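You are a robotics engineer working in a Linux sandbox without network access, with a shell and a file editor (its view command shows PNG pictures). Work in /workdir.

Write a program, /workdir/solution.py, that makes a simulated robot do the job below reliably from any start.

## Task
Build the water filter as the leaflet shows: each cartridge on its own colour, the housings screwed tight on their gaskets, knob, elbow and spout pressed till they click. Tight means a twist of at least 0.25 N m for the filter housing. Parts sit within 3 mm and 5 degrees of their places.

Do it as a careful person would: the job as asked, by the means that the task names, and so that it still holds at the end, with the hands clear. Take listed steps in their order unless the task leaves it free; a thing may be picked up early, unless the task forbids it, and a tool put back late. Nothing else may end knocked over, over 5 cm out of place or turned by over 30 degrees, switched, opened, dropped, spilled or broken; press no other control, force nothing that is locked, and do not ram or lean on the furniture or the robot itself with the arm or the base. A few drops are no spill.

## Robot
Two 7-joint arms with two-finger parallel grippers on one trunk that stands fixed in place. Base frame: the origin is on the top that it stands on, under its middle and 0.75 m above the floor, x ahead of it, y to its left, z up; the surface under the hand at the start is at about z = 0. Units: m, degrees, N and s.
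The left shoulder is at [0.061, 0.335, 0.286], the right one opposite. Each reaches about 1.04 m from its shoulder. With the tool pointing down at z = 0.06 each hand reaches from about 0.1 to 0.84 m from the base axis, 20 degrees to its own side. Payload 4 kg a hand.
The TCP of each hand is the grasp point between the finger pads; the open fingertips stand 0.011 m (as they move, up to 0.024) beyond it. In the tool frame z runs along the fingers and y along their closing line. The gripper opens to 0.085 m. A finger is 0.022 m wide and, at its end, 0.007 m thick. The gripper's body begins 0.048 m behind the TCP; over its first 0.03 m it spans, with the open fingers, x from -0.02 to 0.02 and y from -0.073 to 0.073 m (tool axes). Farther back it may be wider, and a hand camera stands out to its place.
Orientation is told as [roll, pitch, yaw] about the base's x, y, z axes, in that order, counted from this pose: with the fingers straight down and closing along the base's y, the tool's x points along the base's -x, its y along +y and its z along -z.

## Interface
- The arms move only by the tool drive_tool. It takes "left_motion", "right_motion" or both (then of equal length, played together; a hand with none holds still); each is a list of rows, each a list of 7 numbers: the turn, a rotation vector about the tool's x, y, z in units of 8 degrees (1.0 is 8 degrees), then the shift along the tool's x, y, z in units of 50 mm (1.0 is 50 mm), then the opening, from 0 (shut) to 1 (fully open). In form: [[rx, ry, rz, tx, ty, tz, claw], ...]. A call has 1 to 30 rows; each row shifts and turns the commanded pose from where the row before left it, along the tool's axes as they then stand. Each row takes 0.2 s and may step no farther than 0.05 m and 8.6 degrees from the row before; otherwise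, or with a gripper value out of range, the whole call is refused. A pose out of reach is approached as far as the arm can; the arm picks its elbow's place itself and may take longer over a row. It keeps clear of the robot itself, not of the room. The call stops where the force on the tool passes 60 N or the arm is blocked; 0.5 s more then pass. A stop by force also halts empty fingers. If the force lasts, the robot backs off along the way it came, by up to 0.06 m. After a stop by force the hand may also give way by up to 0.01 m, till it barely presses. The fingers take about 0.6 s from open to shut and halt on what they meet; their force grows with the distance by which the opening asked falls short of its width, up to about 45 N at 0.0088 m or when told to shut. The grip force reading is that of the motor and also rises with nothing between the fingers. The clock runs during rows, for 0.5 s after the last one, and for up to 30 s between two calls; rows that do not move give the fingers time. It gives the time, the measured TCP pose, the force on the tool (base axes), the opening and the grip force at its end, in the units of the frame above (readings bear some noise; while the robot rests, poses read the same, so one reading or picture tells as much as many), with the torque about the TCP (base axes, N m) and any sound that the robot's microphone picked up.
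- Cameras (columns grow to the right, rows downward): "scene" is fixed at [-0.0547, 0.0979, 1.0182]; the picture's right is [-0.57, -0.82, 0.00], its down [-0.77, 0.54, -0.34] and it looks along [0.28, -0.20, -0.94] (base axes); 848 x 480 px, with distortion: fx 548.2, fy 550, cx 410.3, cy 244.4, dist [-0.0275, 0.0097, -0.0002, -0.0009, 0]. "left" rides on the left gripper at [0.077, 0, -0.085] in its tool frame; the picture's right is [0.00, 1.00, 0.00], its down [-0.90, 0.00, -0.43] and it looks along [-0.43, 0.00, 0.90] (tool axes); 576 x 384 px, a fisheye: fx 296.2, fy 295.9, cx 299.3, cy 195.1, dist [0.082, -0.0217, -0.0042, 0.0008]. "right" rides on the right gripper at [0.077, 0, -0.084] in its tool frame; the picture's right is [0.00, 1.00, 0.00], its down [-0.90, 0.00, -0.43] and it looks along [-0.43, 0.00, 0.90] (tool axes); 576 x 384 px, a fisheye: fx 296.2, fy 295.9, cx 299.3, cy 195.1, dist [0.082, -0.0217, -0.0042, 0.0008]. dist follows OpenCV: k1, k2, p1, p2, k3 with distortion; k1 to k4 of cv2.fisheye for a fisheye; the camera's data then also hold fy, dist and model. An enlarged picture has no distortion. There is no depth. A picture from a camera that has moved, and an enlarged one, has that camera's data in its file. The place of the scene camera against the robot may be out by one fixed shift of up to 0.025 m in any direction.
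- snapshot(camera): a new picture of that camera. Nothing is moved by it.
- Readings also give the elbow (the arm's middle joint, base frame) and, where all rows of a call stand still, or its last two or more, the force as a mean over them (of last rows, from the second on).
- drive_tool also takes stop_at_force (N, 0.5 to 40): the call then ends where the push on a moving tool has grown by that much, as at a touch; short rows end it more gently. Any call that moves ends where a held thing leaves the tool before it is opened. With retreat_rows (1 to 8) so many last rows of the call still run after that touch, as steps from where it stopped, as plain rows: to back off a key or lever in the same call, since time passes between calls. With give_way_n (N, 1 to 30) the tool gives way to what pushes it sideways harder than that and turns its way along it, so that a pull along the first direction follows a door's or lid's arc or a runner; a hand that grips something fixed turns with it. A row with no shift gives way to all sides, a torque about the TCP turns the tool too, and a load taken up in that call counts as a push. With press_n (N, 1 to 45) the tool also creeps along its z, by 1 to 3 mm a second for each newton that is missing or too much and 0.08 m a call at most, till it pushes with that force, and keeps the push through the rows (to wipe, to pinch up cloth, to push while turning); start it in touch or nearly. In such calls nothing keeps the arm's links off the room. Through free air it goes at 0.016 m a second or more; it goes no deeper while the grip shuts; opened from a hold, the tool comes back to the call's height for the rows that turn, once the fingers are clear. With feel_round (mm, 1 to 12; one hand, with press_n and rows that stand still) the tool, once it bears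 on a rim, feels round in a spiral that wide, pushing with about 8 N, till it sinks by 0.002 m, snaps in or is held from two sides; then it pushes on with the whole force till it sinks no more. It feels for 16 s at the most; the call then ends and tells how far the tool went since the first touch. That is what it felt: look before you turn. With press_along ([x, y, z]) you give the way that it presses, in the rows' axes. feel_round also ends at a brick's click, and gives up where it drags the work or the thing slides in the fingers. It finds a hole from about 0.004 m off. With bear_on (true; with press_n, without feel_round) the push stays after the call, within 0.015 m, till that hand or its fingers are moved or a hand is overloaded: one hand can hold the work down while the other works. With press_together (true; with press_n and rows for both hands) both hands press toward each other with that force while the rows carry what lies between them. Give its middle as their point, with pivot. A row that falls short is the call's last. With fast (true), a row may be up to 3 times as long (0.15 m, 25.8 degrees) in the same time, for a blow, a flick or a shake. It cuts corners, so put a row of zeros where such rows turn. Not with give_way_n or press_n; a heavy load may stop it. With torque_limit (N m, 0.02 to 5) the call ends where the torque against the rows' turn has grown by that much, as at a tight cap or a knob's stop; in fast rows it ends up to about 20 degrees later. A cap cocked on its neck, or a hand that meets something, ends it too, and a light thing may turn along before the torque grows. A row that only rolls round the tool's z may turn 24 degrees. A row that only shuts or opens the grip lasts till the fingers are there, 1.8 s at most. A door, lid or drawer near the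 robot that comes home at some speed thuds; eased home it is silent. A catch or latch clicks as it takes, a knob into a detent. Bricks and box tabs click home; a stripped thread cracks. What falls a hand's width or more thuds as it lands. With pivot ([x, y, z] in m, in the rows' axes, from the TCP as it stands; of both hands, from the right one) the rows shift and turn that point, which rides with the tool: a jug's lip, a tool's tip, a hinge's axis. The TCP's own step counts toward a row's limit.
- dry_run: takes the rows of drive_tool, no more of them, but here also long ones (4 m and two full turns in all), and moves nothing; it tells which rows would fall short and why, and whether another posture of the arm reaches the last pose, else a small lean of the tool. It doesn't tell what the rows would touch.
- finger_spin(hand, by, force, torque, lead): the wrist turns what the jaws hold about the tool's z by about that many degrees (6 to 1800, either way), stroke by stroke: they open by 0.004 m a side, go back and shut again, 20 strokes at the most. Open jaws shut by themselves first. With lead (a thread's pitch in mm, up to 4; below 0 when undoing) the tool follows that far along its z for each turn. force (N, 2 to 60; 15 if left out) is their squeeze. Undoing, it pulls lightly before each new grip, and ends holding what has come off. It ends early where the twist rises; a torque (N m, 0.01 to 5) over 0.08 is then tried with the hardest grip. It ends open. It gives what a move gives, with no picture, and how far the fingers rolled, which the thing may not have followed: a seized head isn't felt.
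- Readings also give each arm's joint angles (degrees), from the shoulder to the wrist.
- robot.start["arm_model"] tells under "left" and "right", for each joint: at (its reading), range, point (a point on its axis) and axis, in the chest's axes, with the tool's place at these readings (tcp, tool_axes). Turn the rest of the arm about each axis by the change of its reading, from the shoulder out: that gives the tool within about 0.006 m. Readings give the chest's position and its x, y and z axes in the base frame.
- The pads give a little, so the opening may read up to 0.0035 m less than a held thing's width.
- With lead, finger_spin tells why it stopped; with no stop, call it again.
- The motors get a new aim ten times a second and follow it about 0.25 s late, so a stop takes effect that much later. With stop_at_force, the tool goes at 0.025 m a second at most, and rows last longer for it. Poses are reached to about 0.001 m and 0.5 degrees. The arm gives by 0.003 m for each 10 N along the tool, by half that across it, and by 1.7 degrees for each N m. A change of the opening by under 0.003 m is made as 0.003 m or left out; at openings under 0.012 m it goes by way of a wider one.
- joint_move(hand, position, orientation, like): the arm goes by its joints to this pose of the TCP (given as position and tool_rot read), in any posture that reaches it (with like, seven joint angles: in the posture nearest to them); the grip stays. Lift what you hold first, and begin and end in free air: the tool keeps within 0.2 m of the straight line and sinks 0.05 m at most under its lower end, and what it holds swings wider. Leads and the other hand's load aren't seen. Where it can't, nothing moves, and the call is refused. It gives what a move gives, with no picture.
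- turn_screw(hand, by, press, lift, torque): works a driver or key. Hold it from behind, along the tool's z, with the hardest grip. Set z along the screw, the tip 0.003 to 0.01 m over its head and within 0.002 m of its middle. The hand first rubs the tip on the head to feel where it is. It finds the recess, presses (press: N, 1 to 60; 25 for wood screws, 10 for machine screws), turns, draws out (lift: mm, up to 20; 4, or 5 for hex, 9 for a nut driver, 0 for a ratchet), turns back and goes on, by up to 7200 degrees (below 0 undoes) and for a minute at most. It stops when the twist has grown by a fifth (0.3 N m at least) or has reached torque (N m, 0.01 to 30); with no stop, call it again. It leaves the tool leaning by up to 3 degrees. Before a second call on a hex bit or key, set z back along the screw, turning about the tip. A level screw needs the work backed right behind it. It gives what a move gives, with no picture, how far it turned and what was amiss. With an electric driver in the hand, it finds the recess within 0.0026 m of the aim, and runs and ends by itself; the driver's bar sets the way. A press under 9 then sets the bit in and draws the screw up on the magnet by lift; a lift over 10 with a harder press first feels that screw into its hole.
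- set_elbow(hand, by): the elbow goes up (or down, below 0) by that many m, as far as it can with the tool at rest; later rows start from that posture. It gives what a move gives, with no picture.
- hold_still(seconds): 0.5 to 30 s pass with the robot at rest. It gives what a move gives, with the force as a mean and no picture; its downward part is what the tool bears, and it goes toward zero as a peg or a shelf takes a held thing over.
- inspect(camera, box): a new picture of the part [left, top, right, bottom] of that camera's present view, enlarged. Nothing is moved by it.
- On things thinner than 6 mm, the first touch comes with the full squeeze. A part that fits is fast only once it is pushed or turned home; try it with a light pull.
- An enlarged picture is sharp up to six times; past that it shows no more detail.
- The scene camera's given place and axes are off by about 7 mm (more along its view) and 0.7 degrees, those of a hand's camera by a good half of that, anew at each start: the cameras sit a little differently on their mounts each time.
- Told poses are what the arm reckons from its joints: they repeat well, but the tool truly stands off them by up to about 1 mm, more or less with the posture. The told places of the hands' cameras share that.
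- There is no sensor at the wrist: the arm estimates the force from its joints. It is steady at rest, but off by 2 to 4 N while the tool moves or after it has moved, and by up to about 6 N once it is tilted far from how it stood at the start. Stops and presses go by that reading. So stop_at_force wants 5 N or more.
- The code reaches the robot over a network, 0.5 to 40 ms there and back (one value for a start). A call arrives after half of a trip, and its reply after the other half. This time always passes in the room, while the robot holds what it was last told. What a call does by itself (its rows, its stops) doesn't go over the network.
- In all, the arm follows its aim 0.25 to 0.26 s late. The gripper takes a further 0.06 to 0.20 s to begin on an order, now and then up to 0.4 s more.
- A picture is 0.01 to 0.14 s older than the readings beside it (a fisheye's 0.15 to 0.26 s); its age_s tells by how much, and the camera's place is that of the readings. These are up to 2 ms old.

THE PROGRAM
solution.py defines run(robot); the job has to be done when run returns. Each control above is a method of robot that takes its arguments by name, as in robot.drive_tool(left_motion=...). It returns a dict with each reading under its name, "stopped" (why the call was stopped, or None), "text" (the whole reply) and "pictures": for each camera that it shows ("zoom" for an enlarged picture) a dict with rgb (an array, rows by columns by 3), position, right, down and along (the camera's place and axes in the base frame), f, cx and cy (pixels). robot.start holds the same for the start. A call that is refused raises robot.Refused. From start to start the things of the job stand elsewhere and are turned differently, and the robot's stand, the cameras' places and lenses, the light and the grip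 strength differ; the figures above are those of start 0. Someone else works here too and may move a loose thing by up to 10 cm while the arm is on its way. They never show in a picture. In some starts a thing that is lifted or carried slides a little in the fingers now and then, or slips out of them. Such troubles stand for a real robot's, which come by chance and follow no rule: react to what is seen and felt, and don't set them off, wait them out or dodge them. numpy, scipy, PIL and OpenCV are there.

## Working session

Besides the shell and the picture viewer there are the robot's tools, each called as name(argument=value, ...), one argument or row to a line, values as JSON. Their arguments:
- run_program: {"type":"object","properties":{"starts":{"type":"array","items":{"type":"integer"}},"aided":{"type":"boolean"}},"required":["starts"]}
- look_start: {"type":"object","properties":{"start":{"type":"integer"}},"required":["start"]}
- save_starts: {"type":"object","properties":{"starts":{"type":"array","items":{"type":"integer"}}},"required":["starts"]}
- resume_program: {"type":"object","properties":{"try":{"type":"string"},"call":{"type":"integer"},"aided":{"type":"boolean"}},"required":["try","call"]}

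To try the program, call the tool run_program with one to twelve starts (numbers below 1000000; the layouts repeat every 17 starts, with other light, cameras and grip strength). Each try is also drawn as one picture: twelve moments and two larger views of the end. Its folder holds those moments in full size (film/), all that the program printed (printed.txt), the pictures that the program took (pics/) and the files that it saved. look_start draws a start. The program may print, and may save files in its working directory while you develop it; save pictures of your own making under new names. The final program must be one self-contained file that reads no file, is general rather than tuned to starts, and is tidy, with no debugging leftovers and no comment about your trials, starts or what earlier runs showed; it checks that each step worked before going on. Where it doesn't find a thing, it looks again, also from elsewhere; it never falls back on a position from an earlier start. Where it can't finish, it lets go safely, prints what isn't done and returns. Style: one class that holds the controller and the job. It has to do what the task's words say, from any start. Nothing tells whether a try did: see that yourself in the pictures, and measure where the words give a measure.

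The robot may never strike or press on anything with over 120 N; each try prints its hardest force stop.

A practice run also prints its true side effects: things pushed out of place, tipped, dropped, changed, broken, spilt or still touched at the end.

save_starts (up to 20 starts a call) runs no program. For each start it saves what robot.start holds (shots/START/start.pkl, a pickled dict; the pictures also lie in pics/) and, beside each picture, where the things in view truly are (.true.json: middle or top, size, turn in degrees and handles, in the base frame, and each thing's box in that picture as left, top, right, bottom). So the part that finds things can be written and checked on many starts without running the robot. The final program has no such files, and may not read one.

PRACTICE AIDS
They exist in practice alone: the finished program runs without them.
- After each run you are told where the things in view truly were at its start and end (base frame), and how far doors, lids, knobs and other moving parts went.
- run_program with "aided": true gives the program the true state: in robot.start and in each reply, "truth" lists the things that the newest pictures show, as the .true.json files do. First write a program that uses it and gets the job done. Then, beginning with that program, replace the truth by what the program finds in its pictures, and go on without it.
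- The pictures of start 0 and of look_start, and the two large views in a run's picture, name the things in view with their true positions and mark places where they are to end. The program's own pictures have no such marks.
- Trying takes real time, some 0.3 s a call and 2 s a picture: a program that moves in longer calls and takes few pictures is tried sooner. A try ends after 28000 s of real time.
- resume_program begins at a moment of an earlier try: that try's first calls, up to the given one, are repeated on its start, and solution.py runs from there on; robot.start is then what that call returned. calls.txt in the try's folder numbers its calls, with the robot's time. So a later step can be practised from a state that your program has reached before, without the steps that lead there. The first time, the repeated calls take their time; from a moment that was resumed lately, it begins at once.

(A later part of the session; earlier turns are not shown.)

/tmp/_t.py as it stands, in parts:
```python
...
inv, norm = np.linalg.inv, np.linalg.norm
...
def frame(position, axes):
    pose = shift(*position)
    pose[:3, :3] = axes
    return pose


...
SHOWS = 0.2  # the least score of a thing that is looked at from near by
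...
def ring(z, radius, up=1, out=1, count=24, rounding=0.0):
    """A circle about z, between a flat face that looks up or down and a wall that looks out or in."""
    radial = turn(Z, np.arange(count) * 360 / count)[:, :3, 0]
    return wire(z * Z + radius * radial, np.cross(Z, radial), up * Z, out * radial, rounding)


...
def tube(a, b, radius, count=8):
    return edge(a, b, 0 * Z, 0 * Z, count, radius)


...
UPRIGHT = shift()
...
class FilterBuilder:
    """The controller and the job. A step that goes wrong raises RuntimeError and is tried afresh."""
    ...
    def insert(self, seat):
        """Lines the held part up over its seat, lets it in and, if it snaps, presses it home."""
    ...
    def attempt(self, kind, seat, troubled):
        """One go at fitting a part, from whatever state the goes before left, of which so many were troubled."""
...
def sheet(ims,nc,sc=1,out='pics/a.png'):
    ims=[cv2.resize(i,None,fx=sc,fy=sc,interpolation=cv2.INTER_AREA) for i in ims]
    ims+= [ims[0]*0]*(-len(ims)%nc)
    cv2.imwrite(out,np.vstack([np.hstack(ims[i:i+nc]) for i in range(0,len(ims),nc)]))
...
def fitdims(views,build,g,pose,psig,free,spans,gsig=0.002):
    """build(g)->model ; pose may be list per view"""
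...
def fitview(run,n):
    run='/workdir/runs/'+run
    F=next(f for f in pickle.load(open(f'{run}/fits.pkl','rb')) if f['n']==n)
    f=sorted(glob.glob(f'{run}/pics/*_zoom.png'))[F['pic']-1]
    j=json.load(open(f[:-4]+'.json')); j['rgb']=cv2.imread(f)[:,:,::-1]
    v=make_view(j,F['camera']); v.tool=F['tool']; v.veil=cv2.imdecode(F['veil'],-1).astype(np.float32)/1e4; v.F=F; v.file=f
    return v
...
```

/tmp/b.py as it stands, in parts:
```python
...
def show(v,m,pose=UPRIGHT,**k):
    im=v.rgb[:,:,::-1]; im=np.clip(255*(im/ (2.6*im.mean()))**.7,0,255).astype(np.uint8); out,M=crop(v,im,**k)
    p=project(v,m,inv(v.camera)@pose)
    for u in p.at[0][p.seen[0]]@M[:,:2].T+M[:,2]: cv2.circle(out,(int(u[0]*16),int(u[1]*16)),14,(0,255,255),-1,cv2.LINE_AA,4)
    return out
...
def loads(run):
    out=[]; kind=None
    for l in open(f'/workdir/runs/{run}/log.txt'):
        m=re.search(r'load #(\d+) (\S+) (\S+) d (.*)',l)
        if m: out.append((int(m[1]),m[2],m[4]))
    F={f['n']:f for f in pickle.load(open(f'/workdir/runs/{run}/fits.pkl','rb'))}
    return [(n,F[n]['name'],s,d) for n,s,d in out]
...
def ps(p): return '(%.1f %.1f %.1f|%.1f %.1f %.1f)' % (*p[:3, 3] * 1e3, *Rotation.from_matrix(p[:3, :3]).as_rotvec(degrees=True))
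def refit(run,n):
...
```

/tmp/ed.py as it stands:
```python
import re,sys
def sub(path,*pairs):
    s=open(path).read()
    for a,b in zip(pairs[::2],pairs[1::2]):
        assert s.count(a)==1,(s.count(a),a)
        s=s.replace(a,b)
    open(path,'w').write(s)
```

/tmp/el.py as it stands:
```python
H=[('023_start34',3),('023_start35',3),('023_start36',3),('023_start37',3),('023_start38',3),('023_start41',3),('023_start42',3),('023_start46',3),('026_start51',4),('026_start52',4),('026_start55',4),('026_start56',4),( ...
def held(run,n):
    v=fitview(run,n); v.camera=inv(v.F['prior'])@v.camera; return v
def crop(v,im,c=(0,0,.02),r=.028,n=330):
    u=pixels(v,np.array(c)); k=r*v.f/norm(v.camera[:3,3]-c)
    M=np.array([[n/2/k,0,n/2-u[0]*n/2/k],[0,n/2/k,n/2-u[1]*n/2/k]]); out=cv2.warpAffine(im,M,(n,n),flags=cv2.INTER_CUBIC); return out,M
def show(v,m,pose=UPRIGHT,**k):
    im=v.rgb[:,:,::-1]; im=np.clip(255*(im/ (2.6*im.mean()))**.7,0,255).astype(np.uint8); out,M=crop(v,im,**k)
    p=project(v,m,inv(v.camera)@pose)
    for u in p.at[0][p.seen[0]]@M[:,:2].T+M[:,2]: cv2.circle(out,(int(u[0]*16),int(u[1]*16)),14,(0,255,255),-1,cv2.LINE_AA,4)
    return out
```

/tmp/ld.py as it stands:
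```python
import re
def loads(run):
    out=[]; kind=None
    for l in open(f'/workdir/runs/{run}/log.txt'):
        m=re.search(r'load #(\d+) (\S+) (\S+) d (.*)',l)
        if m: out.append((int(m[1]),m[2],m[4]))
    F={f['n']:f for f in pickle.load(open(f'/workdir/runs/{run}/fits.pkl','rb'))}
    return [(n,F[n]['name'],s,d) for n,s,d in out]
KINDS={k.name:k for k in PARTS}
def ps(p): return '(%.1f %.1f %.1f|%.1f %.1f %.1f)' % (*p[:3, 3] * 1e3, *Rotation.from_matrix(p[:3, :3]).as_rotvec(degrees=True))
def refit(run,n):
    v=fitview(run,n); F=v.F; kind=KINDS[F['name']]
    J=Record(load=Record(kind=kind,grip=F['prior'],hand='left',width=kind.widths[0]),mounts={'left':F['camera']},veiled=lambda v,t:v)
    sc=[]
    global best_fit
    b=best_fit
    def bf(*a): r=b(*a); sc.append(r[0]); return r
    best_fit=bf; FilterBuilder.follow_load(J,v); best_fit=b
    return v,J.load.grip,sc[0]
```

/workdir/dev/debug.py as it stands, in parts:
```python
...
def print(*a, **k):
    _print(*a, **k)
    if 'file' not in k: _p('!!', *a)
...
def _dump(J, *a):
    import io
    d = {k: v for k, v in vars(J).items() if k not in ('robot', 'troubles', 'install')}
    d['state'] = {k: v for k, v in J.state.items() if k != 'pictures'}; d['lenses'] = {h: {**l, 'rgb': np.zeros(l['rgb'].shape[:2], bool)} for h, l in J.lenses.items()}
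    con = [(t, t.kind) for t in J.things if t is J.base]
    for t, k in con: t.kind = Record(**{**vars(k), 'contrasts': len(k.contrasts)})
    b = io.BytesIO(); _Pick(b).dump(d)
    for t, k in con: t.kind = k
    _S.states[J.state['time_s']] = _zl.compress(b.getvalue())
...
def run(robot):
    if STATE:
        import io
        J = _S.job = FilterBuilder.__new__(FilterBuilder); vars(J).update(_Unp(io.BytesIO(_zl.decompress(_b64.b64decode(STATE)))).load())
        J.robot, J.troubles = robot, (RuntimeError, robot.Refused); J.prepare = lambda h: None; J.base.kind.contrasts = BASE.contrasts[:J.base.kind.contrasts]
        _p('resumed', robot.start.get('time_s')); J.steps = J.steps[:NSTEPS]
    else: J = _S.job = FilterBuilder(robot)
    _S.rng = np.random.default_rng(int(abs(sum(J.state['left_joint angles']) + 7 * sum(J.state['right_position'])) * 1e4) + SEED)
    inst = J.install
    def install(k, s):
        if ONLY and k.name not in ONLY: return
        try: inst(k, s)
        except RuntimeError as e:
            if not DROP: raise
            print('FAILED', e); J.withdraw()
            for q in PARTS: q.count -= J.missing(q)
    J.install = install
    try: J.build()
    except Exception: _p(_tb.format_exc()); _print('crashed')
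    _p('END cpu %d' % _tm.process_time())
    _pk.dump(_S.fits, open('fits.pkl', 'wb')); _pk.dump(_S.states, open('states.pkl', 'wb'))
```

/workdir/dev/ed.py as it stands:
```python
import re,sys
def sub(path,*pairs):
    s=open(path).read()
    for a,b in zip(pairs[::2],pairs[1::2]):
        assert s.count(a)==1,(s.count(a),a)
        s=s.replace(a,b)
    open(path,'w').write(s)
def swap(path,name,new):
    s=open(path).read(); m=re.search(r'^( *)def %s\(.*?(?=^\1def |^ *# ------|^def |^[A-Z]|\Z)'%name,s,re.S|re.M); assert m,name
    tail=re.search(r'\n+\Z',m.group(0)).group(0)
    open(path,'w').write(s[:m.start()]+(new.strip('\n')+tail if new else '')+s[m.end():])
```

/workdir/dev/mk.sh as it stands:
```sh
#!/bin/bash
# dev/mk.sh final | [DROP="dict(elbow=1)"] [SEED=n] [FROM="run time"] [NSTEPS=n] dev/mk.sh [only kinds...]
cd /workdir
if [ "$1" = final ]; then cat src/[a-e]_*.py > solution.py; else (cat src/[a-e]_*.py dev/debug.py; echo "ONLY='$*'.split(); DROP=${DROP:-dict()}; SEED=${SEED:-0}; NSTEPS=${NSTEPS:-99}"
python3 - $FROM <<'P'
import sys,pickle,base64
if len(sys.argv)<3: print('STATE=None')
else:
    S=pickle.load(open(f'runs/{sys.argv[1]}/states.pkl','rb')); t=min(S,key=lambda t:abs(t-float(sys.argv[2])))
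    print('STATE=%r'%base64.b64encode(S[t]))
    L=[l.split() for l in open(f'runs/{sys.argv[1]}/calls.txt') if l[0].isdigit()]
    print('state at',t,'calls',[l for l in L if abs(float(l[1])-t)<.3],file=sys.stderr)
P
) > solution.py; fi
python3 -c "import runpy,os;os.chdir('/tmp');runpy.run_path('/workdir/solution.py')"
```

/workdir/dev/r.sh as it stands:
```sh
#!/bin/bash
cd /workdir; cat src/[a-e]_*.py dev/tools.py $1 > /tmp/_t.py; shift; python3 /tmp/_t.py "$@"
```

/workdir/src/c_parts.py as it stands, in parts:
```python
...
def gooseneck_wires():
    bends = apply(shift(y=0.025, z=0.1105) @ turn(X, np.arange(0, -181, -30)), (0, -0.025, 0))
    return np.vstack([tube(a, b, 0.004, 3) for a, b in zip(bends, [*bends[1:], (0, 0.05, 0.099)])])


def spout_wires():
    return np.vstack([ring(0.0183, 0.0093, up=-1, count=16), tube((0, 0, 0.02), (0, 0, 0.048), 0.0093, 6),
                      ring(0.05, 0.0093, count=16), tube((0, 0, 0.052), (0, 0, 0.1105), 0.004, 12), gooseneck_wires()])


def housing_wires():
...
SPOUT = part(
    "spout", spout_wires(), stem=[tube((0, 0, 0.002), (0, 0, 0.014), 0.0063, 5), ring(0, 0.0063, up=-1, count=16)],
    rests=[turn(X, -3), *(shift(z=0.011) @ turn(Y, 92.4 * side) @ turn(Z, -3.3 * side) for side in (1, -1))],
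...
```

View /workdir/pics/a.png

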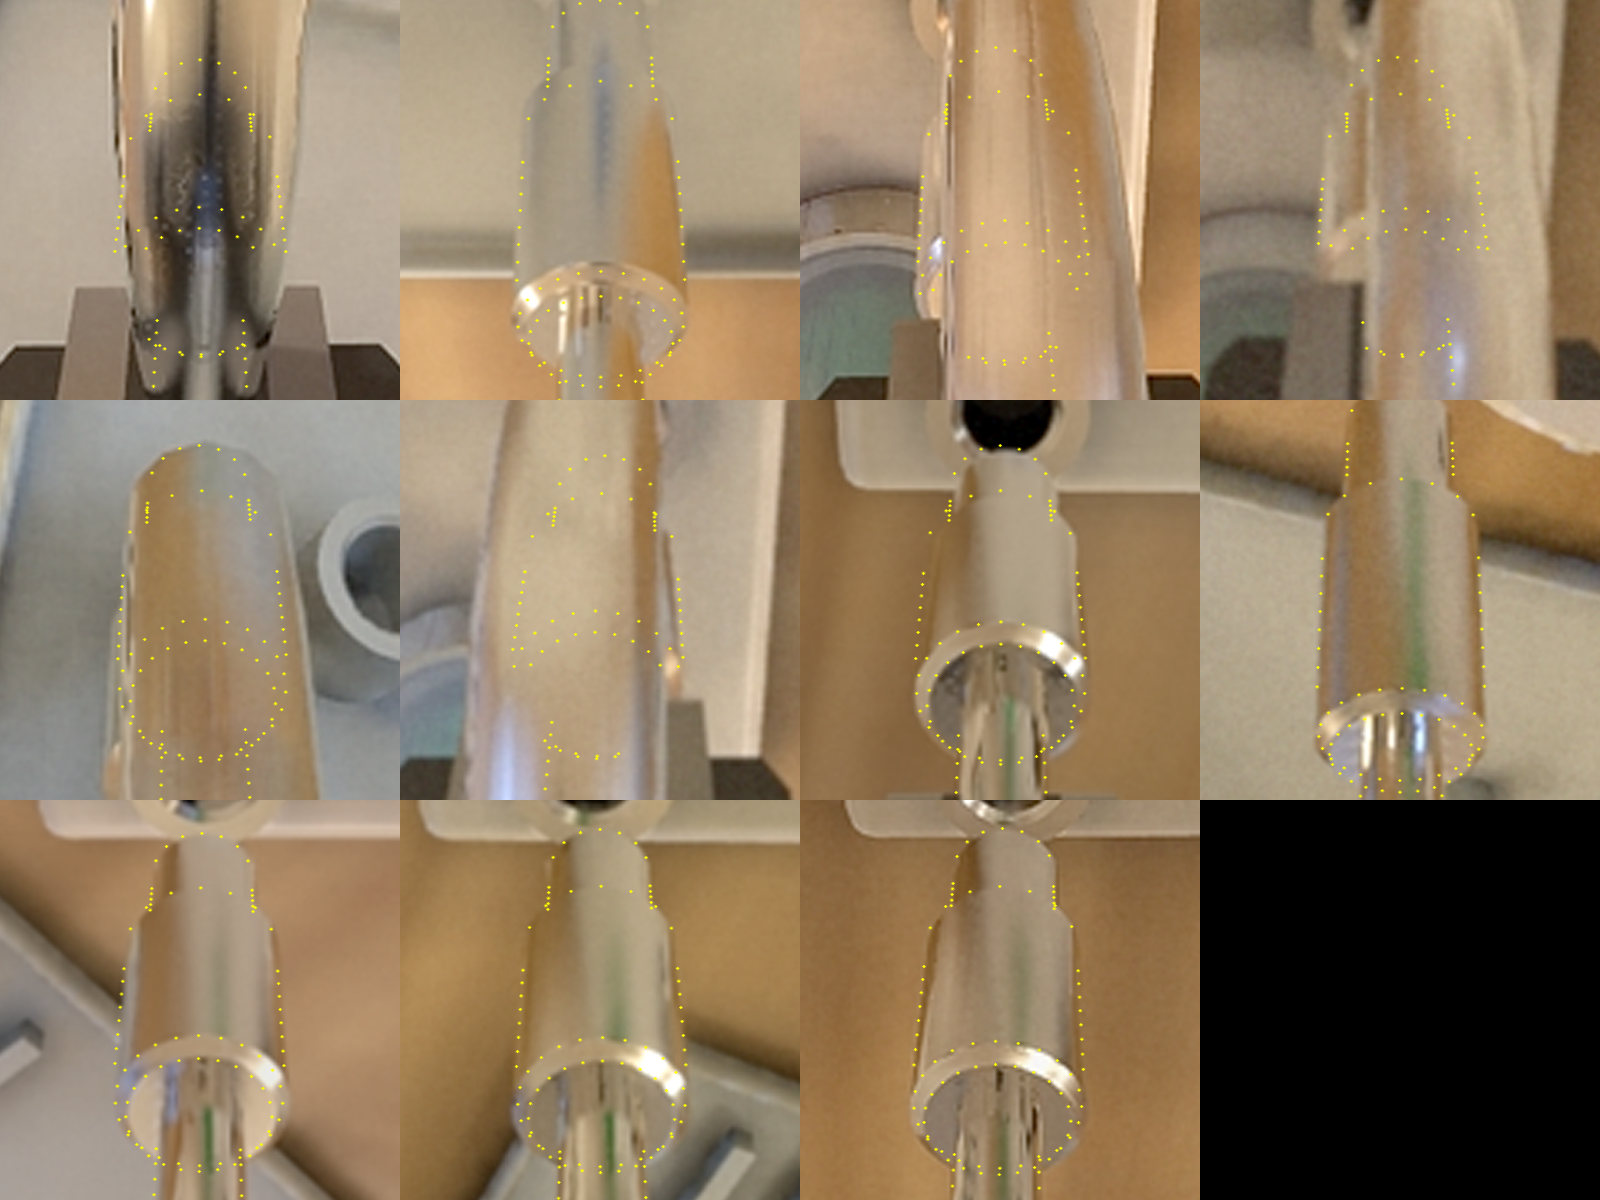

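```bash
cd /workdir; cat > /tmp/a.py <<'E'
import glob
V=[]
for r in sorted(glob.glob('runs/026_*')+glob.glob('runs/023_start35')):
    r=r[5:]
    for n,k,s,d in [l for l in loads(r) if l[1]=='spout'][:2]:
        v=fitview(r,n); v.camera=inv(v.F['pose'])@v.camera; V.append(v)
def build(g):
    return np.vstack([ring(g['lo'], g['r'], up=-1, count=16), tube((0, 0, 0.022), (0, 0, 0.044), g['r'], 8),
                      ring(g['hi'], g['cr'], count=24), ring(g['hi2'], g['cr2'], out=0, count=24), tube((0, 0, 0.056), (0, 0, 0.07), g['t'], 6),
                      tube((0, 0, 0.003), (0, 0, 0.010), g['sr'], 5), ring(g['f'], g['sr'], up=-1, count=16)])
g=dict(lo=.0197,r=.0092,hi=.0495,cr=.0091,hi2=.0517,cr2=.0078,t=.0042,sr=.0065,f=0.0005)
m,p=fitdims(V,build,g,UPRIGHT,np.array([0,0,0,0,0,0.]),list(g),np.geomspace(.0008,.0004,8))
sheet([show(v,m,c=(0,0.0,.03),r=.024,n=400) for v in V[:12]],4)
E
cat /tmp/el.py /tmp/ld.py /tmp/a.py > /tmp/b.py; dev/r.sh /tmp/b.py
```

```text
share 0.71 pose [-0.  0.  0.] [-0. -0.  0.] {'lo': 19.71, 'r': 9.29, 'hi': 49.6, 'cr': 9.07, 'hi2': 51.93, 'cr2': 7.88, 't': 4.0, 'sr': 6.68, 'f': 0.57}
```

View /workdir/pics/a.png

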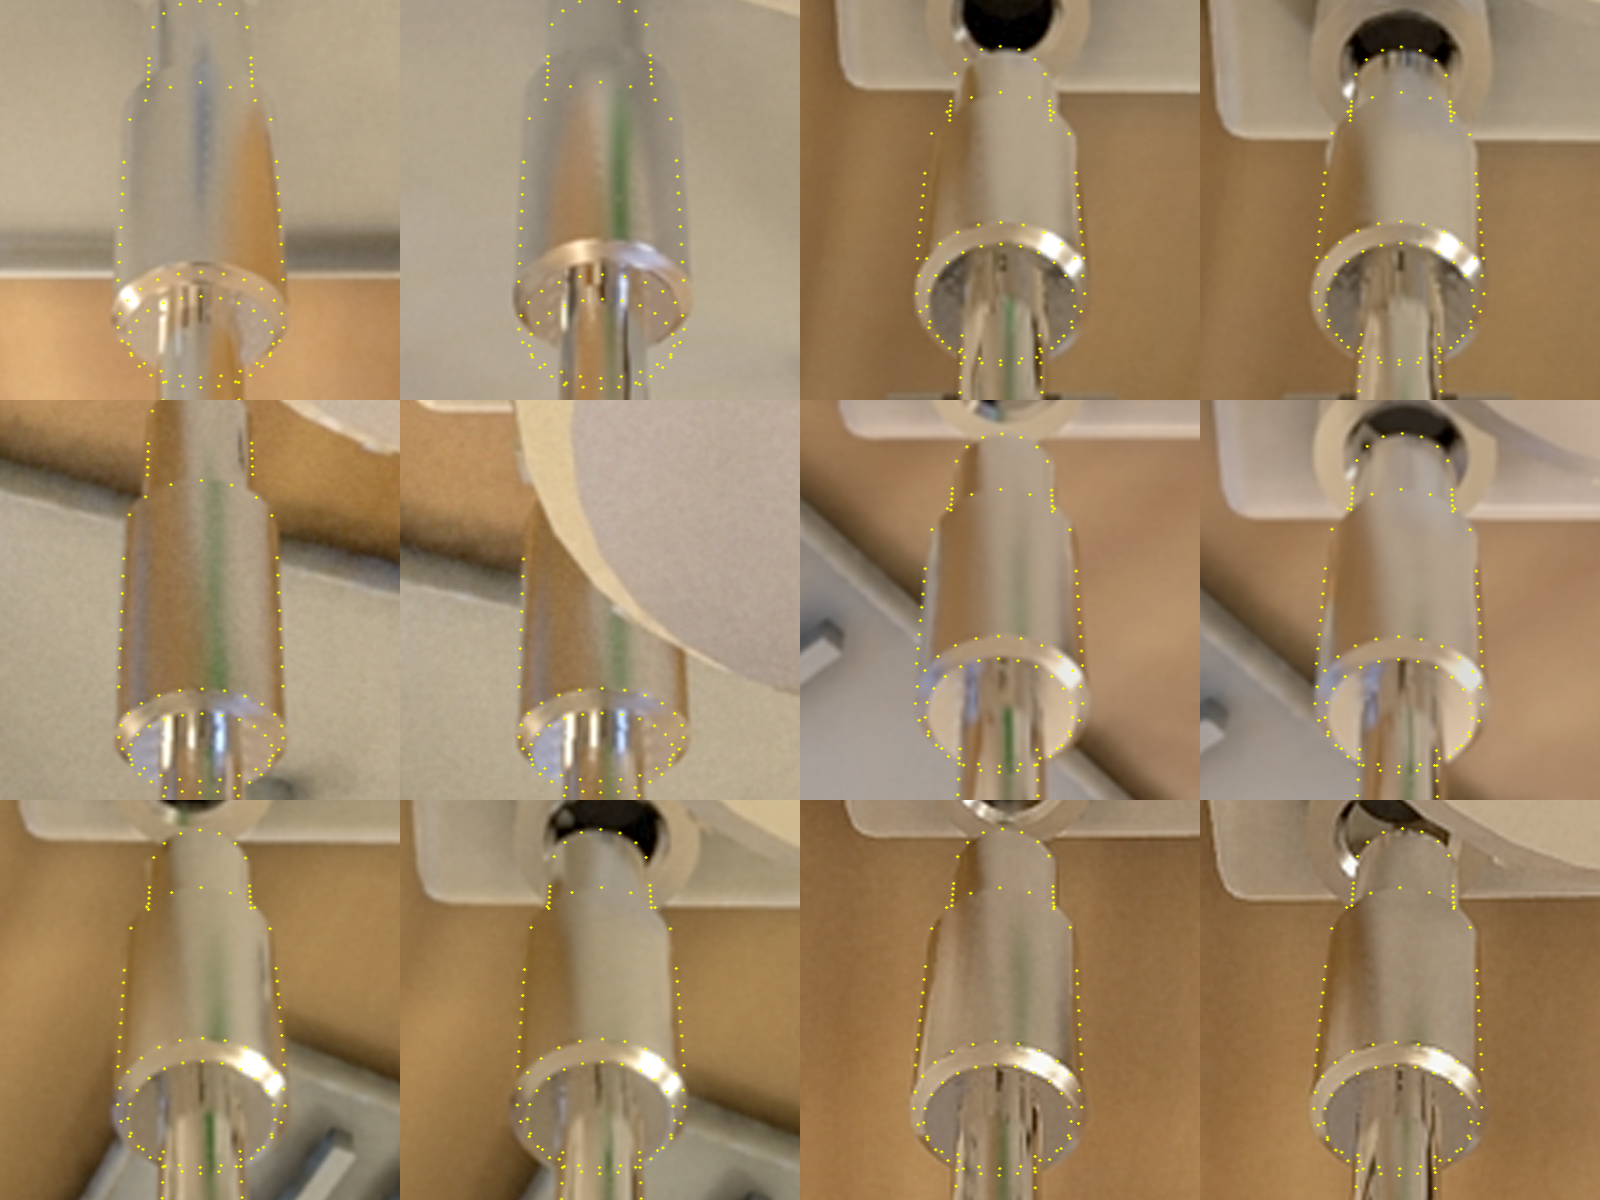

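```bash
cd /workdir; cat > /tmp/e7.py <<'E'
import sys; sys.path.insert(0,'/workdir/dev')
from ed import *
swap('src/c_parts.py','spout_wires','''def spout_wires():
    return np.vstack([ring(0.0195, 0.0092, up=-1, count=16), tube((0, 0, 0.021), (0, 0, 0.047), 0.0091, 7),
                      ring(0.0496, 0.0091, up=0, count=20), ring(0.052, 0.008, out=0, count=16),
                      tube((0, 0, 0.054), (0, 0, 0.1105), 0.004, 12), gooseneck_wires()])
''')
sub('src/c_parts.py','stem=[tube((0, 0, 0.002), (0, 0, 0.014), 0.0063, 5), ring(0, 0.0063, up=-1, count=16)]','stem=[tube((0, 0, 0.002), (0, 0, 0.012), 0.0065, 4), ring(0.0008, 0.0065, -1, count=20)]')
E
python3 /tmp/e7.py
cat > /tmp/a.py <<'E'
import glob
_b=best_fit; SC=[]
def best_fit(views,model,guesses,pivot=None):
    global SHOWS
    s0=SHOWS; SHOWS=0; SC[:]=[_b(views,model,[g],pivot) for g in guesses]; SHOWS=s0
    return _b(views,model,guesses,pivot)
for r in sorted(glob.glob('runs/026_*')+glob.glob('runs/023_*')):
    r=r[5:]
    if not os.path.exists(f'runs/{r}/fits.pkl'): continue
    for n,k,s,d in loads(r):
        if k=='gasket' or k=='spout' and r<'026' and r!='023_start35': continue
        v,g,sc=refit(r,n); p=v.F['prior']
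        D=lambda g: ps(frame(g[:3,3]-p[:3,3],g[:3,:3]@p[:3,:3].T)) if g is not None else '-'
        if k=='spout' or max(s for s,_ in SC)>SC[0][0]+.04: print(r,n,k,' '.join('%.2f %s'%(s,D(g)) for s,g in SC),flush=True)
E
cat /tmp/el.py /tmp/ld.py /tmp/a.py > /tmp/b.py; time dev/r.sh /tmp/b.py
```

```text
023_start34 5 elbow 0.51 (0.1 -0.2 0.1|-0.1 0.1 -0.4) 0.60 (1.1 0.5 -0.5|-1.1 1.9 -0.0) 0.59 (2.4 -0.5 -1.7|0.7 3.2 -0.4)
023_start35 81 housing 0.38 (0.1 0.4 -0.1|-0.1 -0.0 0.1) 0.48 (-0.2 -0.6 -0.8|0.4 -0.9 -0.8) 0.49 (-0.3 -0.7 -0.8|0.4 -0.9 -0.8)
023_start35 91 housing 0.22 (-0.0 0.2 0.4|0.1 -0.5 0.2) 0.23 (0.0 0.0 1.1|0.1 -0.9 0.1) 0.30 (1.7 -0.5 0.6|-0.2 -1.1 -0.5)
023_start35 114 spout 0.35 (3.7 -0.1 -1.5|0.0 2.3 0.0) 0.35 (3.7 -0.1 -1.3|-0.0 2.5 -0.0) 0.34 (3.2 0.2 3.1|-0.2 4.0 0.1)
023_start35 117 spout 0.11 (1.0 -0.9 -0.5|0.4 0.6 -0.2) 0.34 (5.2 -0.6 1.8|0.2 2.2 -0.2) 0.42 (5.7 -0.4 -3.7|0.3 0.2 -0.1)
023_start35 119 spout 0.15 (-0.2 -0.7 -0.1|0.2 -0.1 -0.1) 0.37 (4.1 -0.6 2.7|0.4 1.5 -0.2) 0.44 (4.6 -0.2 -1.8|0.2 -0.1 -0.1)
023_start35 121 spout 0.14 (1.2 -0.6 -0.5|0.2 0.7 -0.1) 0.42 (4.0 -0.1 2.1|-0.1 1.4 0.0) 0.53 (4.5 0.2 -3.5|-0.1 -0.6 0.1)
023_start35 123 spout 0.28 (0.1 -0.6 -0.1|0.1 0.1 -0.1) 0.38 (5.8 -0.1 -1.3|-0.1 3.6 -0.0) 0.49 (2.0 -0.2 -1.1|0.0 -1.7 -0.1)
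023_start35 125 spout 0.30 (0.0 -0.0 -0.2|-0.0 0.1 0.0) 0.53 (-0.8 0.2 4.5|-0.1 -2.4 0.1) 0.57 (-0.3 0.1 0.7|-0.2 -3.6 0.0)
023_start35 139 spout 0.33 (0.6 0.4 -0.9|-0.0 0.7 -0.0) 0.48 (1.3 0.1 -4.6|-0.1 2.6 0.2) 0.48 (1.3 0.1 -4.7|-0.1 2.4 0.2)
023_start35 141 spout 0.36 (0.8 0.2 -1.0|-0.2 0.8 0.2) 0.50 (1.5 0.1 -4.2|-0.1 3.0 0.2) 0.50 (1.6 0.2 -2.3|-0.1 5.0 0.2)
023_start35 143 spout 0.35 (0.6 -0.1 -1.0|0.2 0.8 -0.3) 0.45 (1.5 -0.2 -2.1|0.2 5.7 -0.5) 0.43 (1.5 -0.2 -1.9|0.2 5.8 -0.5)
023_start35 146 spout 0.32 (0.3 0.2 -0.7|-0.2 0.4 0.2) 0.53 (1.1 -0.1 -5.0|-0.0 2.4 0.1) 0.51 (1.1 -0.2 -2.4|-0.0 5.7 0.1)
023_start35 148 spout 0.31 (0.6 0.2 -0.8|-0.1 0.6 0.1) 0.49 (1.5 -0.1 -5.2|0.1 3.2 -0.1) 0.49 (1.6 -0.2 -2.8|0.0 6.1 0.0)
023_start35 150 spout 0.30 (0.8 -0.7 -0.4|0.2 0.5 -0.2) 0.44 (1.7 -1.0 -1.7|0.5 8.6 -0.6) 0.41 (1.6 -0.5 -3.1|0.2 6.2 -0.2)
023_start36 5 elbow 0.59 (0.2 0.2 -0.2|-0.1 0.3 0.3) 0.70 (3.3 0.0 -1.7|0.1 5.9 0.4) 0.70 (3.8 0.0 -2.5|0.2 5.6 0.5)
023_start36 82 housing 0.47 (0.0 0.0 -0.3|0.0 0.3 -0.0) 0.49 (-0.0 -0.0 -0.2|0.0 0.2 -0.1) 0.52 (0.4 0.2 -1.2|-0.0 1.4 0.0)
023_start37 3 elbow 0.48 (1.6 -0.4 0.7|0.4 0.7 -0.0) 0.54 (1.1 -0.5 1.6|0.8 0.5 0.1) 0.53 (1.0 -0.5 1.7|0.8 0.2 0.1)
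023_start37 5 elbow 0.53 (0.2 -0.0 -0.1|0.1 0.1 0.0) 0.64 (5.8 0.1 -5.0|0.3 12.0 0.7) 0.63 (5.4 0.0 -4.4|0.4 12.0 0.7)
023_start37 63 cartridge 0.40 (1.2 -0.1 1.0|-0.0 0.5 -0.0) 0.48 (0.7 -0.1 1.9|0.0 0.5 -0.0) 0.47 (0.8 -0.1 1.8|0.0 0.5 -0.0)
023_start37 65 cartridge 0.46 (0.0 -0.0 0.3|-0.0 0.1 0.0) 0.49 (-0.2 -0.0 0.6|0.0 0.1 -0.0) 0.51 (-0.4 -0.0 0.9|-0.0 0.1 0.0)
023_start37 71 housing 0.43 (0.6 -0.3 -0.2|0.2 0.2 -0.0) 0.47 (0.8 -0.4 -0.6|0.3 0.2 -0.0) 0.48 (0.8 -0.4 -0.7|0.3 0.2 -0.0)
023_start38 5 elbow 0.57 (0.1 0.1 -0.3|0.1 0.7 -0.1) 0.65 (3.7 0.3 -3.3|-0.9 6.2 -0.7) 0.66 (3.3 0.3 -2.8|-0.8 5.1 -0.5)
023_start38 93 housing 0.49 (0.7 -0.1 0.7|0.0 1.0 0.0) 0.54 (2.7 -0.1 2.9|0.0 2.8 0.0) 0.54 (2.5 -0.0 2.8|0.0 2.7 -0.0)
023_start38 108 housing 0.55 (0.1 -0.1 0.6|-0.0 0.7 -0.0) 0.63 (2.0 0.2 4.2|-0.1 3.0 -0.1) 0.61 (2.4 0.2 4.5|-0.1 3.3 -0.1)
023_start41 5 elbow 0.62 (-0.1 -0.0 -0.0|-0.1 -0.1 -0.2) 0.70 (3.1 0.0 -1.3|-0.1 6.1 -0.3) 0.70 (3.1 0.1 -1.1|-0.3 6.4 -0.3)
023_start41 11 knob 0.65 (0.2 -0.3 0.2|0.0 0.1 -0.0) 0.69 (0.3 -0.3 0.3|0.1 2.2 0.0) 0.70 (-0.4 -0.3 1.4|0.1 2.7 0.0)
023_start41 100 housing 0.55 (0.1 0.3 -0.0|-0.1 0.2 0.2) 0.60 (0.3 0.4 -0.0|-0.1 0.7 0.2) 0.60 (0.4 0.4 -0.1|-0.1 1.2 0.2)
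023_start42 67 housing 0.22 (1.5 0.0 -0.0|-0.0 0.7 0.0) 0.52 (1.6 -0.0 3.8|-0.0 -0.5 0.0) 0.52 (1.7 -0.0 3.7|-0.0 -0.5 0.0)
023_start42 94 housing 0.27 (0.1 0.2 0.4|0.1 -0.0 0.2) 0.29 (-0.1 0.2 0.6|0.1 -0.0 0.2) 0.35 (2.1 0.1 1.0|0.1 -0.9 0.1)
023_start46 3 elbow 0.36 (-0.0 -0.2 0.1|-0.1 -0.1 0.2) 0.42 (2.9 0.3 9.0|-0.2 13.6 -0.6) 0.47 (2.1 0.4 10.4|-0.1 13.8 -0.6)
023_start46 5 elbow 0.51 (-0.3 0.5 -0.3|-0.7 -0.3 -0.7) 0.59 (0.6 0.8 2.8|0.1 4.2 -1.3) 0.52 (-0.4 0.7 -0.4|-0.8 -0.5 -1.1)
026_start51 6 elbow 0.46 (0.4 0.1 -0.3|0.0 0.7 0.1) 0.51 (2.0 -0.0 -2.2|0.2 2.8 -0.0) 0.54 (2.6 -0.0 -2.9|0.2 2.5 0.0)
026_start51 18 knob 0.68 (0.1 -0.0 0.1|0.1 0.1 -0.0) 0.72 (0.1 -0.0 0.2|0.2 0.7 -0.0) 0.73 (0.1 -0.0 0.3|0.1 0.9 -0.0)
026_start51 84 housing 0.07 (0.5 -0.3 0.1|-0.0 0.2 0.0) 0.49 (2.3 -0.5 5.0|0.2 -0.6 -0.0) 0.50 (2.5 -0.5 4.6|0.2 -0.6 -0.0)
026_start51 111 spout 0.35 (1.6 -0.3 -0.3|0.1 1.1 -0.0) 0.41 (1.4 0.5 0.2|-0.6 1.2 -0.0) 0.41 (-0.3 0.4 5.2|-0.6 2.0 -0.0)
026_start51 113 spout 0.36 (-0.2 0.5 0.0|-0.3 -0.1 0.0) 0.38 (6.3 0.8 -3.9|-0.5 5.1 0.1) 0.40 (6.2 0.8 -3.5|-0.5 5.2 0.1)
026_start52 112 spout 0.48 (0.7 -0.1 -0.5|0.1 0.5 -0.0) 0.47 (0.8 -0.1 -0.6|0.0 0.7 -0.0) 0.47 (0.8 -0.1 -0.6|0.0 0.7 -0.0)
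026_start52 114 spout 0.42 (0.1 -0.1 -0.0|0.0 0.1 -0.0) 0.39 (1.5 0.2 -1.4|-0.0 1.4 0.1) 0.44 (-1.1 -0.2 2.2|0.0 -0.4 -0.1)
026_start55 113 spout 0.48 (0.3 0.3 -0.0|-0.2 0.1 0.0) 0.48 (0.4 0.3 -0.2|-0.2 0.1 0.0) 0.49 (0.1 0.3 1.1|-0.3 0.4 0.0)
026_start55 115 spout 0.46 (0.5 0.1 -0.2|0.1 0.5 -0.0) 0.45 (0.7 0.0 -0.3|0.2 0.6 0.0) 0.49 (0.2 0.0 1.5|0.2 1.0 0.0)
026_start56 6 elbow 0.51 (0.6 0.2 0.2|-0.2 0.2 -0.0) 0.56 (1.3 -0.4 -0.4|0.7 2.9 -0.3) 0.56 (1.2 -0.4 -0.2|0.6 3.0 -0.3)
026_start56 110 spout 0.42 (0.9 -0.1 -0.3|-0.0 0.6 -0.0) 0.42 (1.2 -0.1 -0.9|-0.0 0.8 -0.1) 0.41 (0.1 -0.3 4.3|0.0 1.9 -0.1)
026_start56 112 spout 0.42 (0.6 0.1 -0.4|0.1 0.6 -0.0) 0.43 (0.8 0.1 -0.7|-0.0 0.8 0.0) 0.44 (0.1 0.0 3.2|-0.1 1.9 -0.0)
026_start59 64 cartridge 0.56 (0.2 -0.0 -0.1|0.0 0.1 0.0) 0.61 (0.4 0.0 -0.4|-0.0 0.1 -0.0) 0.55 (-1.0 0.1 -0.3|-0.0 -0.7 -0.0)
026_start59 84 housing 0.29 (-0.1 0.0 0.0|0.1 0.3 0.2) 0.30 (-0.2 0.0 0.1|0.1 0.3 0.2) 0.33 (-0.2 -0.2 -0.0|0.0 0.3 0.0)
026_start59 87 housing 0.52 (-0.0 -0.3 0.1|0.1 -0.0 -0.1) 0.57 (0.3 -0.4 0.1|0.2 0.7 -0.3) 0.56 (0.4 -0.4 0.1|0.2 1.0 -0.2)
026_start59 89 housing 0.56 (-0.0 -0.3 0.1|0.2 -0.0 -0.3) 0.60 (0.1 -0.2 0.1|0.0 0.6 0.0) 0.61 (0.5 -0.4 -0.0|0.2 1.2 -0.3)
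026_start63 95 housing 0.33 (0.3 0.6 -0.1|-0.2 0.3 0.2) 0.52 (0.4 0.9 1.5|-0.4 -0.4 0.5) 0.53 (0.4 0.8 1.5|-0.4 -0.3 0.4)
026_start63 108 spout 0.53 (0.7 -0.0 -0.3|-0.0 0.6 -0.0) 0.55 (0.9 -0.0 -0.6|-0.0 0.8 -0.0) 0.55 (0.9 -0.0 -0.4|-0.0 0.8 -0.0)
026_start63 110 spout 0.44 (0.1 0.1 -0.2|-0.2 0.2 0.0) 0.42 (0.4 0.3 -1.0|-0.3 0.1 0.0) 0.42 (0.4 0.2 -1.2|-0.3 0.0 0.0)
real	3m39.940s
user	3m37.895s
sys	0m1.568s
```

```bash
cd /workdir; python3 - <<'E'
import sys; sys.path.insert(0,'/workdir/dev')
from ed import *
sub('dev/debug.py',"('robot', 'troubles', 'install')","('robot', 'troubles', 'install', 'attempt')")
sub('dev/debug.py',"J.steps = J.steps[:NSTEPS]\n","J.steps = J.steps[:NSTEPS]; n0 = len(J.steps)\n        if TROUBLED: J.attempt = lambda k, s, t: FilterBuilder.attempt(J, k, s, t + (len(J.steps) == n0))\n")
sub('dev/mk.sh','NSTEPS=${NSTEPS:-99}"','NSTEPS=${NSTEPS:-99}; TROUBLED=${TROUBLED:-0}"')
E
TROUBLED=1 FROM="026_start59 970.3" dev/mk.sh; ls runs | tail -8
```

```text
024_start38
025_start38
026_start51
026_start52
026_start55
026_start56
026_start59
026_start63
state at 970.3 calls [['485', '970.3', 's', 'hold_still'], ['486', '970.3', 's', 'inspect']]
```

resume_program(
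  try="026_start59",
  call=486,
)

```text
start 59: the program ran to its end; ended at 970 s after 0 calls; force stops 0; side effects: none; picture: runs/027_start59/film.png
truly, at the start (base frame, m): water filter base middle [0.309, -0.192, 0.028], turned -93.0 degrees; housing gasket middle [0.294, 0.02, 0.014], turned 3.0 degrees; sediment cartridge middle [0.19, 0.099, 0.047], turned 3.0 degrees; housing gasket middle [0.29, 0.104, 0.014], turned 3.0 degrees; carbon cartridge middle [0.185, 0.183, 0.047], turned 3.0 degrees; housing gasket middle [0.285, 0.188, 0.014], turned 3.0 degrees; mineral cartridge middle [0.194, 0.015, 0.047], turned 3.0 degrees; filter housing middle [0.203, -0.414, 0.054], turned -179.0 degrees; filter housing middle [0.014, -0.427, 0.028], turned -25.0 degrees; filter housing middle [0.089, -0.644, 0.028], turned 95.0 degrees; swivel spout middle [0.307, -0.581, 0.073], turned -179.0 degrees; inlet elbow middle [0.306, -0.483, 0.023], turned -179.0 degrees; tap knob middle [0.305, -0.409, 0.015], turned -179.0 degrees; water filter leaflet middle [0.519, -0.128, 0.133], turned -91.0 degrees; filter housing tray middle [0.256, -0.5, 0.011], turned -179.0 degrees; filter cartridge tray middle [0.248, 0.102, 0.006], turned 3.0 degrees
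truly, at the end (base frame, m): water filter base middle [0.302, -0.191, 0.028], turned -90.0 degrees; housing gasket middle [0.276, -0.104, 0.031], turned -25.0 degrees; sediment cartridge middle [0.275, -0.103, 0.073], turned 3.0 degrees; housing gasket middle [0.274, -0.192, 0.031], turned -31.0 degrees; carbon cartridge middle [0.274, -0.191, 0.073], turned 22.0 degrees; housing gasket middle [0.273, -0.279, 0.032], turned 179.0 degrees; mineral cartridge middle [0.274, -0.28, 0.073], turned 18.0 degrees; filter housing middle [0.274, -0.191, 0.083], turned -65.0 degrees; filter housing middle [0.014, -0.427, 0.028], turned -25.0 degrees; filter housing middle [0.275, -0.103, 0.083], turned 117.0 degrees; swivel spout middle [0.308, -0.58, 0.073], turned -179.0 degrees; inlet elbow middle [0.354, -0.082, 0.049], turned -91.0 degrees; tap knob middle [0.344, -0.236, 0.053], turned -145.0 degrees; water filter leaflet middle [0.519, -0.128, 0.133], turned -91.0 degrees; filter cartridge tray middle [0.248, 0.102, 0.006], turned 3.0 degrees; filter housing tray middle [0.257, -0.499, 0.011], turned -179.0 degrees
truly, parts that move: spray bottle trigger turns from 0 (shut) to 20 (open) degrees: -0 at the start, -0 to -0 on the way, -0 at the end
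crashed
```

```bash
cd /workdir; cat runs/027_start59/log.txt | cut -c1-200 | tail -30
```

```text
 970.3 resumed 970.3
 970.3 INSTALL housing
 970.3 Traceback (most recent call last):
  File "solution.py", line 1697, in run
    try: J.build()
         ~~~~~~~^^
  File "solution.py", line 1572, in build
    self.install(*self.steps[0])
    ~~~~~~~~~~~~^^^^^^^^^^^^^^^^
  File "solution.py", line 1691, in install
    try: inst(k, s)
         ~~~~^^^^^^
  File "solution.py", line 1605, in g
    r = f(self, *a, **k)
  File "solution.py", line 1535, in install
    if self.attempt(kind, seat, troubled):
       ~~~~~~~~~~~~^^^^^^^^^^^^^^^^^^^^^^
  File "solution.py", line 1685, in <lambda>
    if TROUBLED: J.attempt = lambda k, s, t: FilterBuilder.attempt(J, k, s, t + (len(J.steps) == n0))
                                             ~~~~~~~~~~~~~~~~~~~~~^^^^^^^^^^^^^^^^^^^^^^^^^^^^^^^^^^^
  File "solution.py", line 1604, in g
    _S.job = self; c = before(self, *a, **k) if before else None
                       ~~~~~~^^^^^^^^^^^^^^^
  File "solution.py", line 1660, in _dump
    b = io.BytesIO(); _Pick(b).dump(d)
                      ~~~~~~~~~~~~~^^^
AttributeError: Can't get local object 'run.<locals>.<lambda>'

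 970.3 END cpu 1
```

```bash
cd /workdir; grep -n "k not in" dev/debug.py | cut -c1-160; sed -i "s/('robot', 'troubles', 'install', 'attempt')/('robot', 'troubles', 'install', 'attempt', 'prepare')/" dev/debug.py; grep -n "k not in" dev/debug.py | cut -c1-160; TROUBLED=1 FROM="026_start59 970.3" dev/mk.sh
```

```text
76:    d = {k: v for k, v in vars(J).items() if k not in ('robot', 'troubles', 'install', 'attempt')}
76:    d = {k: v for k, v in vars(J).items() if k not in ('robot', 'troubles', 'install', 'attempt', 'prepare')}state at 970.3 calls [['485', '970.3', 's', 'hold_still'], ['486', '970.3', 's', 'inspect']]
```

resume_program(
  try="026_start59",
  call=486,
)

```text
start 59: the program ran to its end; ended at 3032 s after 612 calls; force stops 0; side effects: none; picture: runs/028_start59/film.png
truly, at the start (base frame, m): water filter base middle [0.309, -0.192, 0.028], turned -93.0 degrees; housing gasket middle [0.294, 0.02, 0.014], turned 3.0 degrees; sediment cartridge middle [0.19, 0.099, 0.047], turned 3.0 degrees; housing gasket middle [0.29, 0.104, 0.014], turned 3.0 degrees; carbon cartridge middle [0.185, 0.183, 0.047], turned 3.0 degrees; housing gasket middle [0.285, 0.188, 0.014], turned 3.0 degrees; mineral cartridge middle [0.194, 0.015, 0.047], turned 3.0 degrees; filter housing middle [0.203, -0.414, 0.054], turned -179.0 degrees; filter housing middle [0.014, -0.427, 0.028], turned -25.0 degrees; filter housing middle [0.089, -0.644, 0.028], turned 95.0 degrees; swivel spout middle [0.307, -0.581, 0.073], turned -179.0 degrees; inlet elbow middle [0.306, -0.483, 0.023], turned -179.0 degrees; tap knob middle [0.305, -0.409, 0.015], turned -179.0 degrees; water filter leaflet middle [0.519, -0.128, 0.133], turned -91.0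 degrees; filter housing tray middle [0.256, -0.5, 0.011], turned -179.0 degrees; filter cartridge tray middle [0.248, 0.102, 0.006], turned 3.0 degrees
truly, at the end (base frame, m): water filter base middle [0.302, -0.191, 0.028], turned -90.0 degrees; housing gasket middle [0.276, -0.104, 0.031], turned -25.0 degrees; sediment cartridge middle [0.275, -0.103, 0.073], turned 3.0 degrees; carbon cartridge middle [0.274, -0.191, 0.073], turned 22.0 degrees; housing gasket middle [0.273, -0.279, 0.032], turned 179.0 degrees; mineral cartridge middle [0.273, -0.28, 0.073], turned 18.0 degrees; filter housing middle [0.274, -0.191, 0.083], turned -65.0 degrees; filter housing middle [0.273, -0.279, 0.083], turned 33.0 degrees; filter housing middle [0.275, -0.103, 0.083], turned 117.0 degrees; swivel spout middle [0.397, -0.298, 0.011], turned -13.0 degrees; inlet elbow middle [0.354, -0.082, 0.049], turned -91.0 degrees; tap knob middle [0.344, -0.236, 0.053], turned -145.0 degrees
truly, parts that move: spray bottle trigger turns from 0 (shut) to 20 (open) degrees: -0 at the start, -0 to -0 on the way, -0 at the end
housing: the housing isn't where it was
spout: the right hand met something
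spout: the spout doesn't show in the hand
spout: the spout doesn't show in the hand
spout: the spout doesn't show in the hand
spout: the spout isn't where it was
spout: the spout doesn't show on its seat
spout: not found: spout
spout: there is no way to bring it to its seat
spout: there is no way to bring it to its seat
spout: there is no way to bring it to its seat
spout: there is no way to bring it to its seat
spout: there is no way to bring it to its seat
spout: there is no way to bring it to its seat
spout: there is no way to bring it to its seat
spout: there is no way to bring it to its seat
spout: there is no way to bring it to its seat
Stopped, as the spout couldn't be fitted. Not done: spout
```

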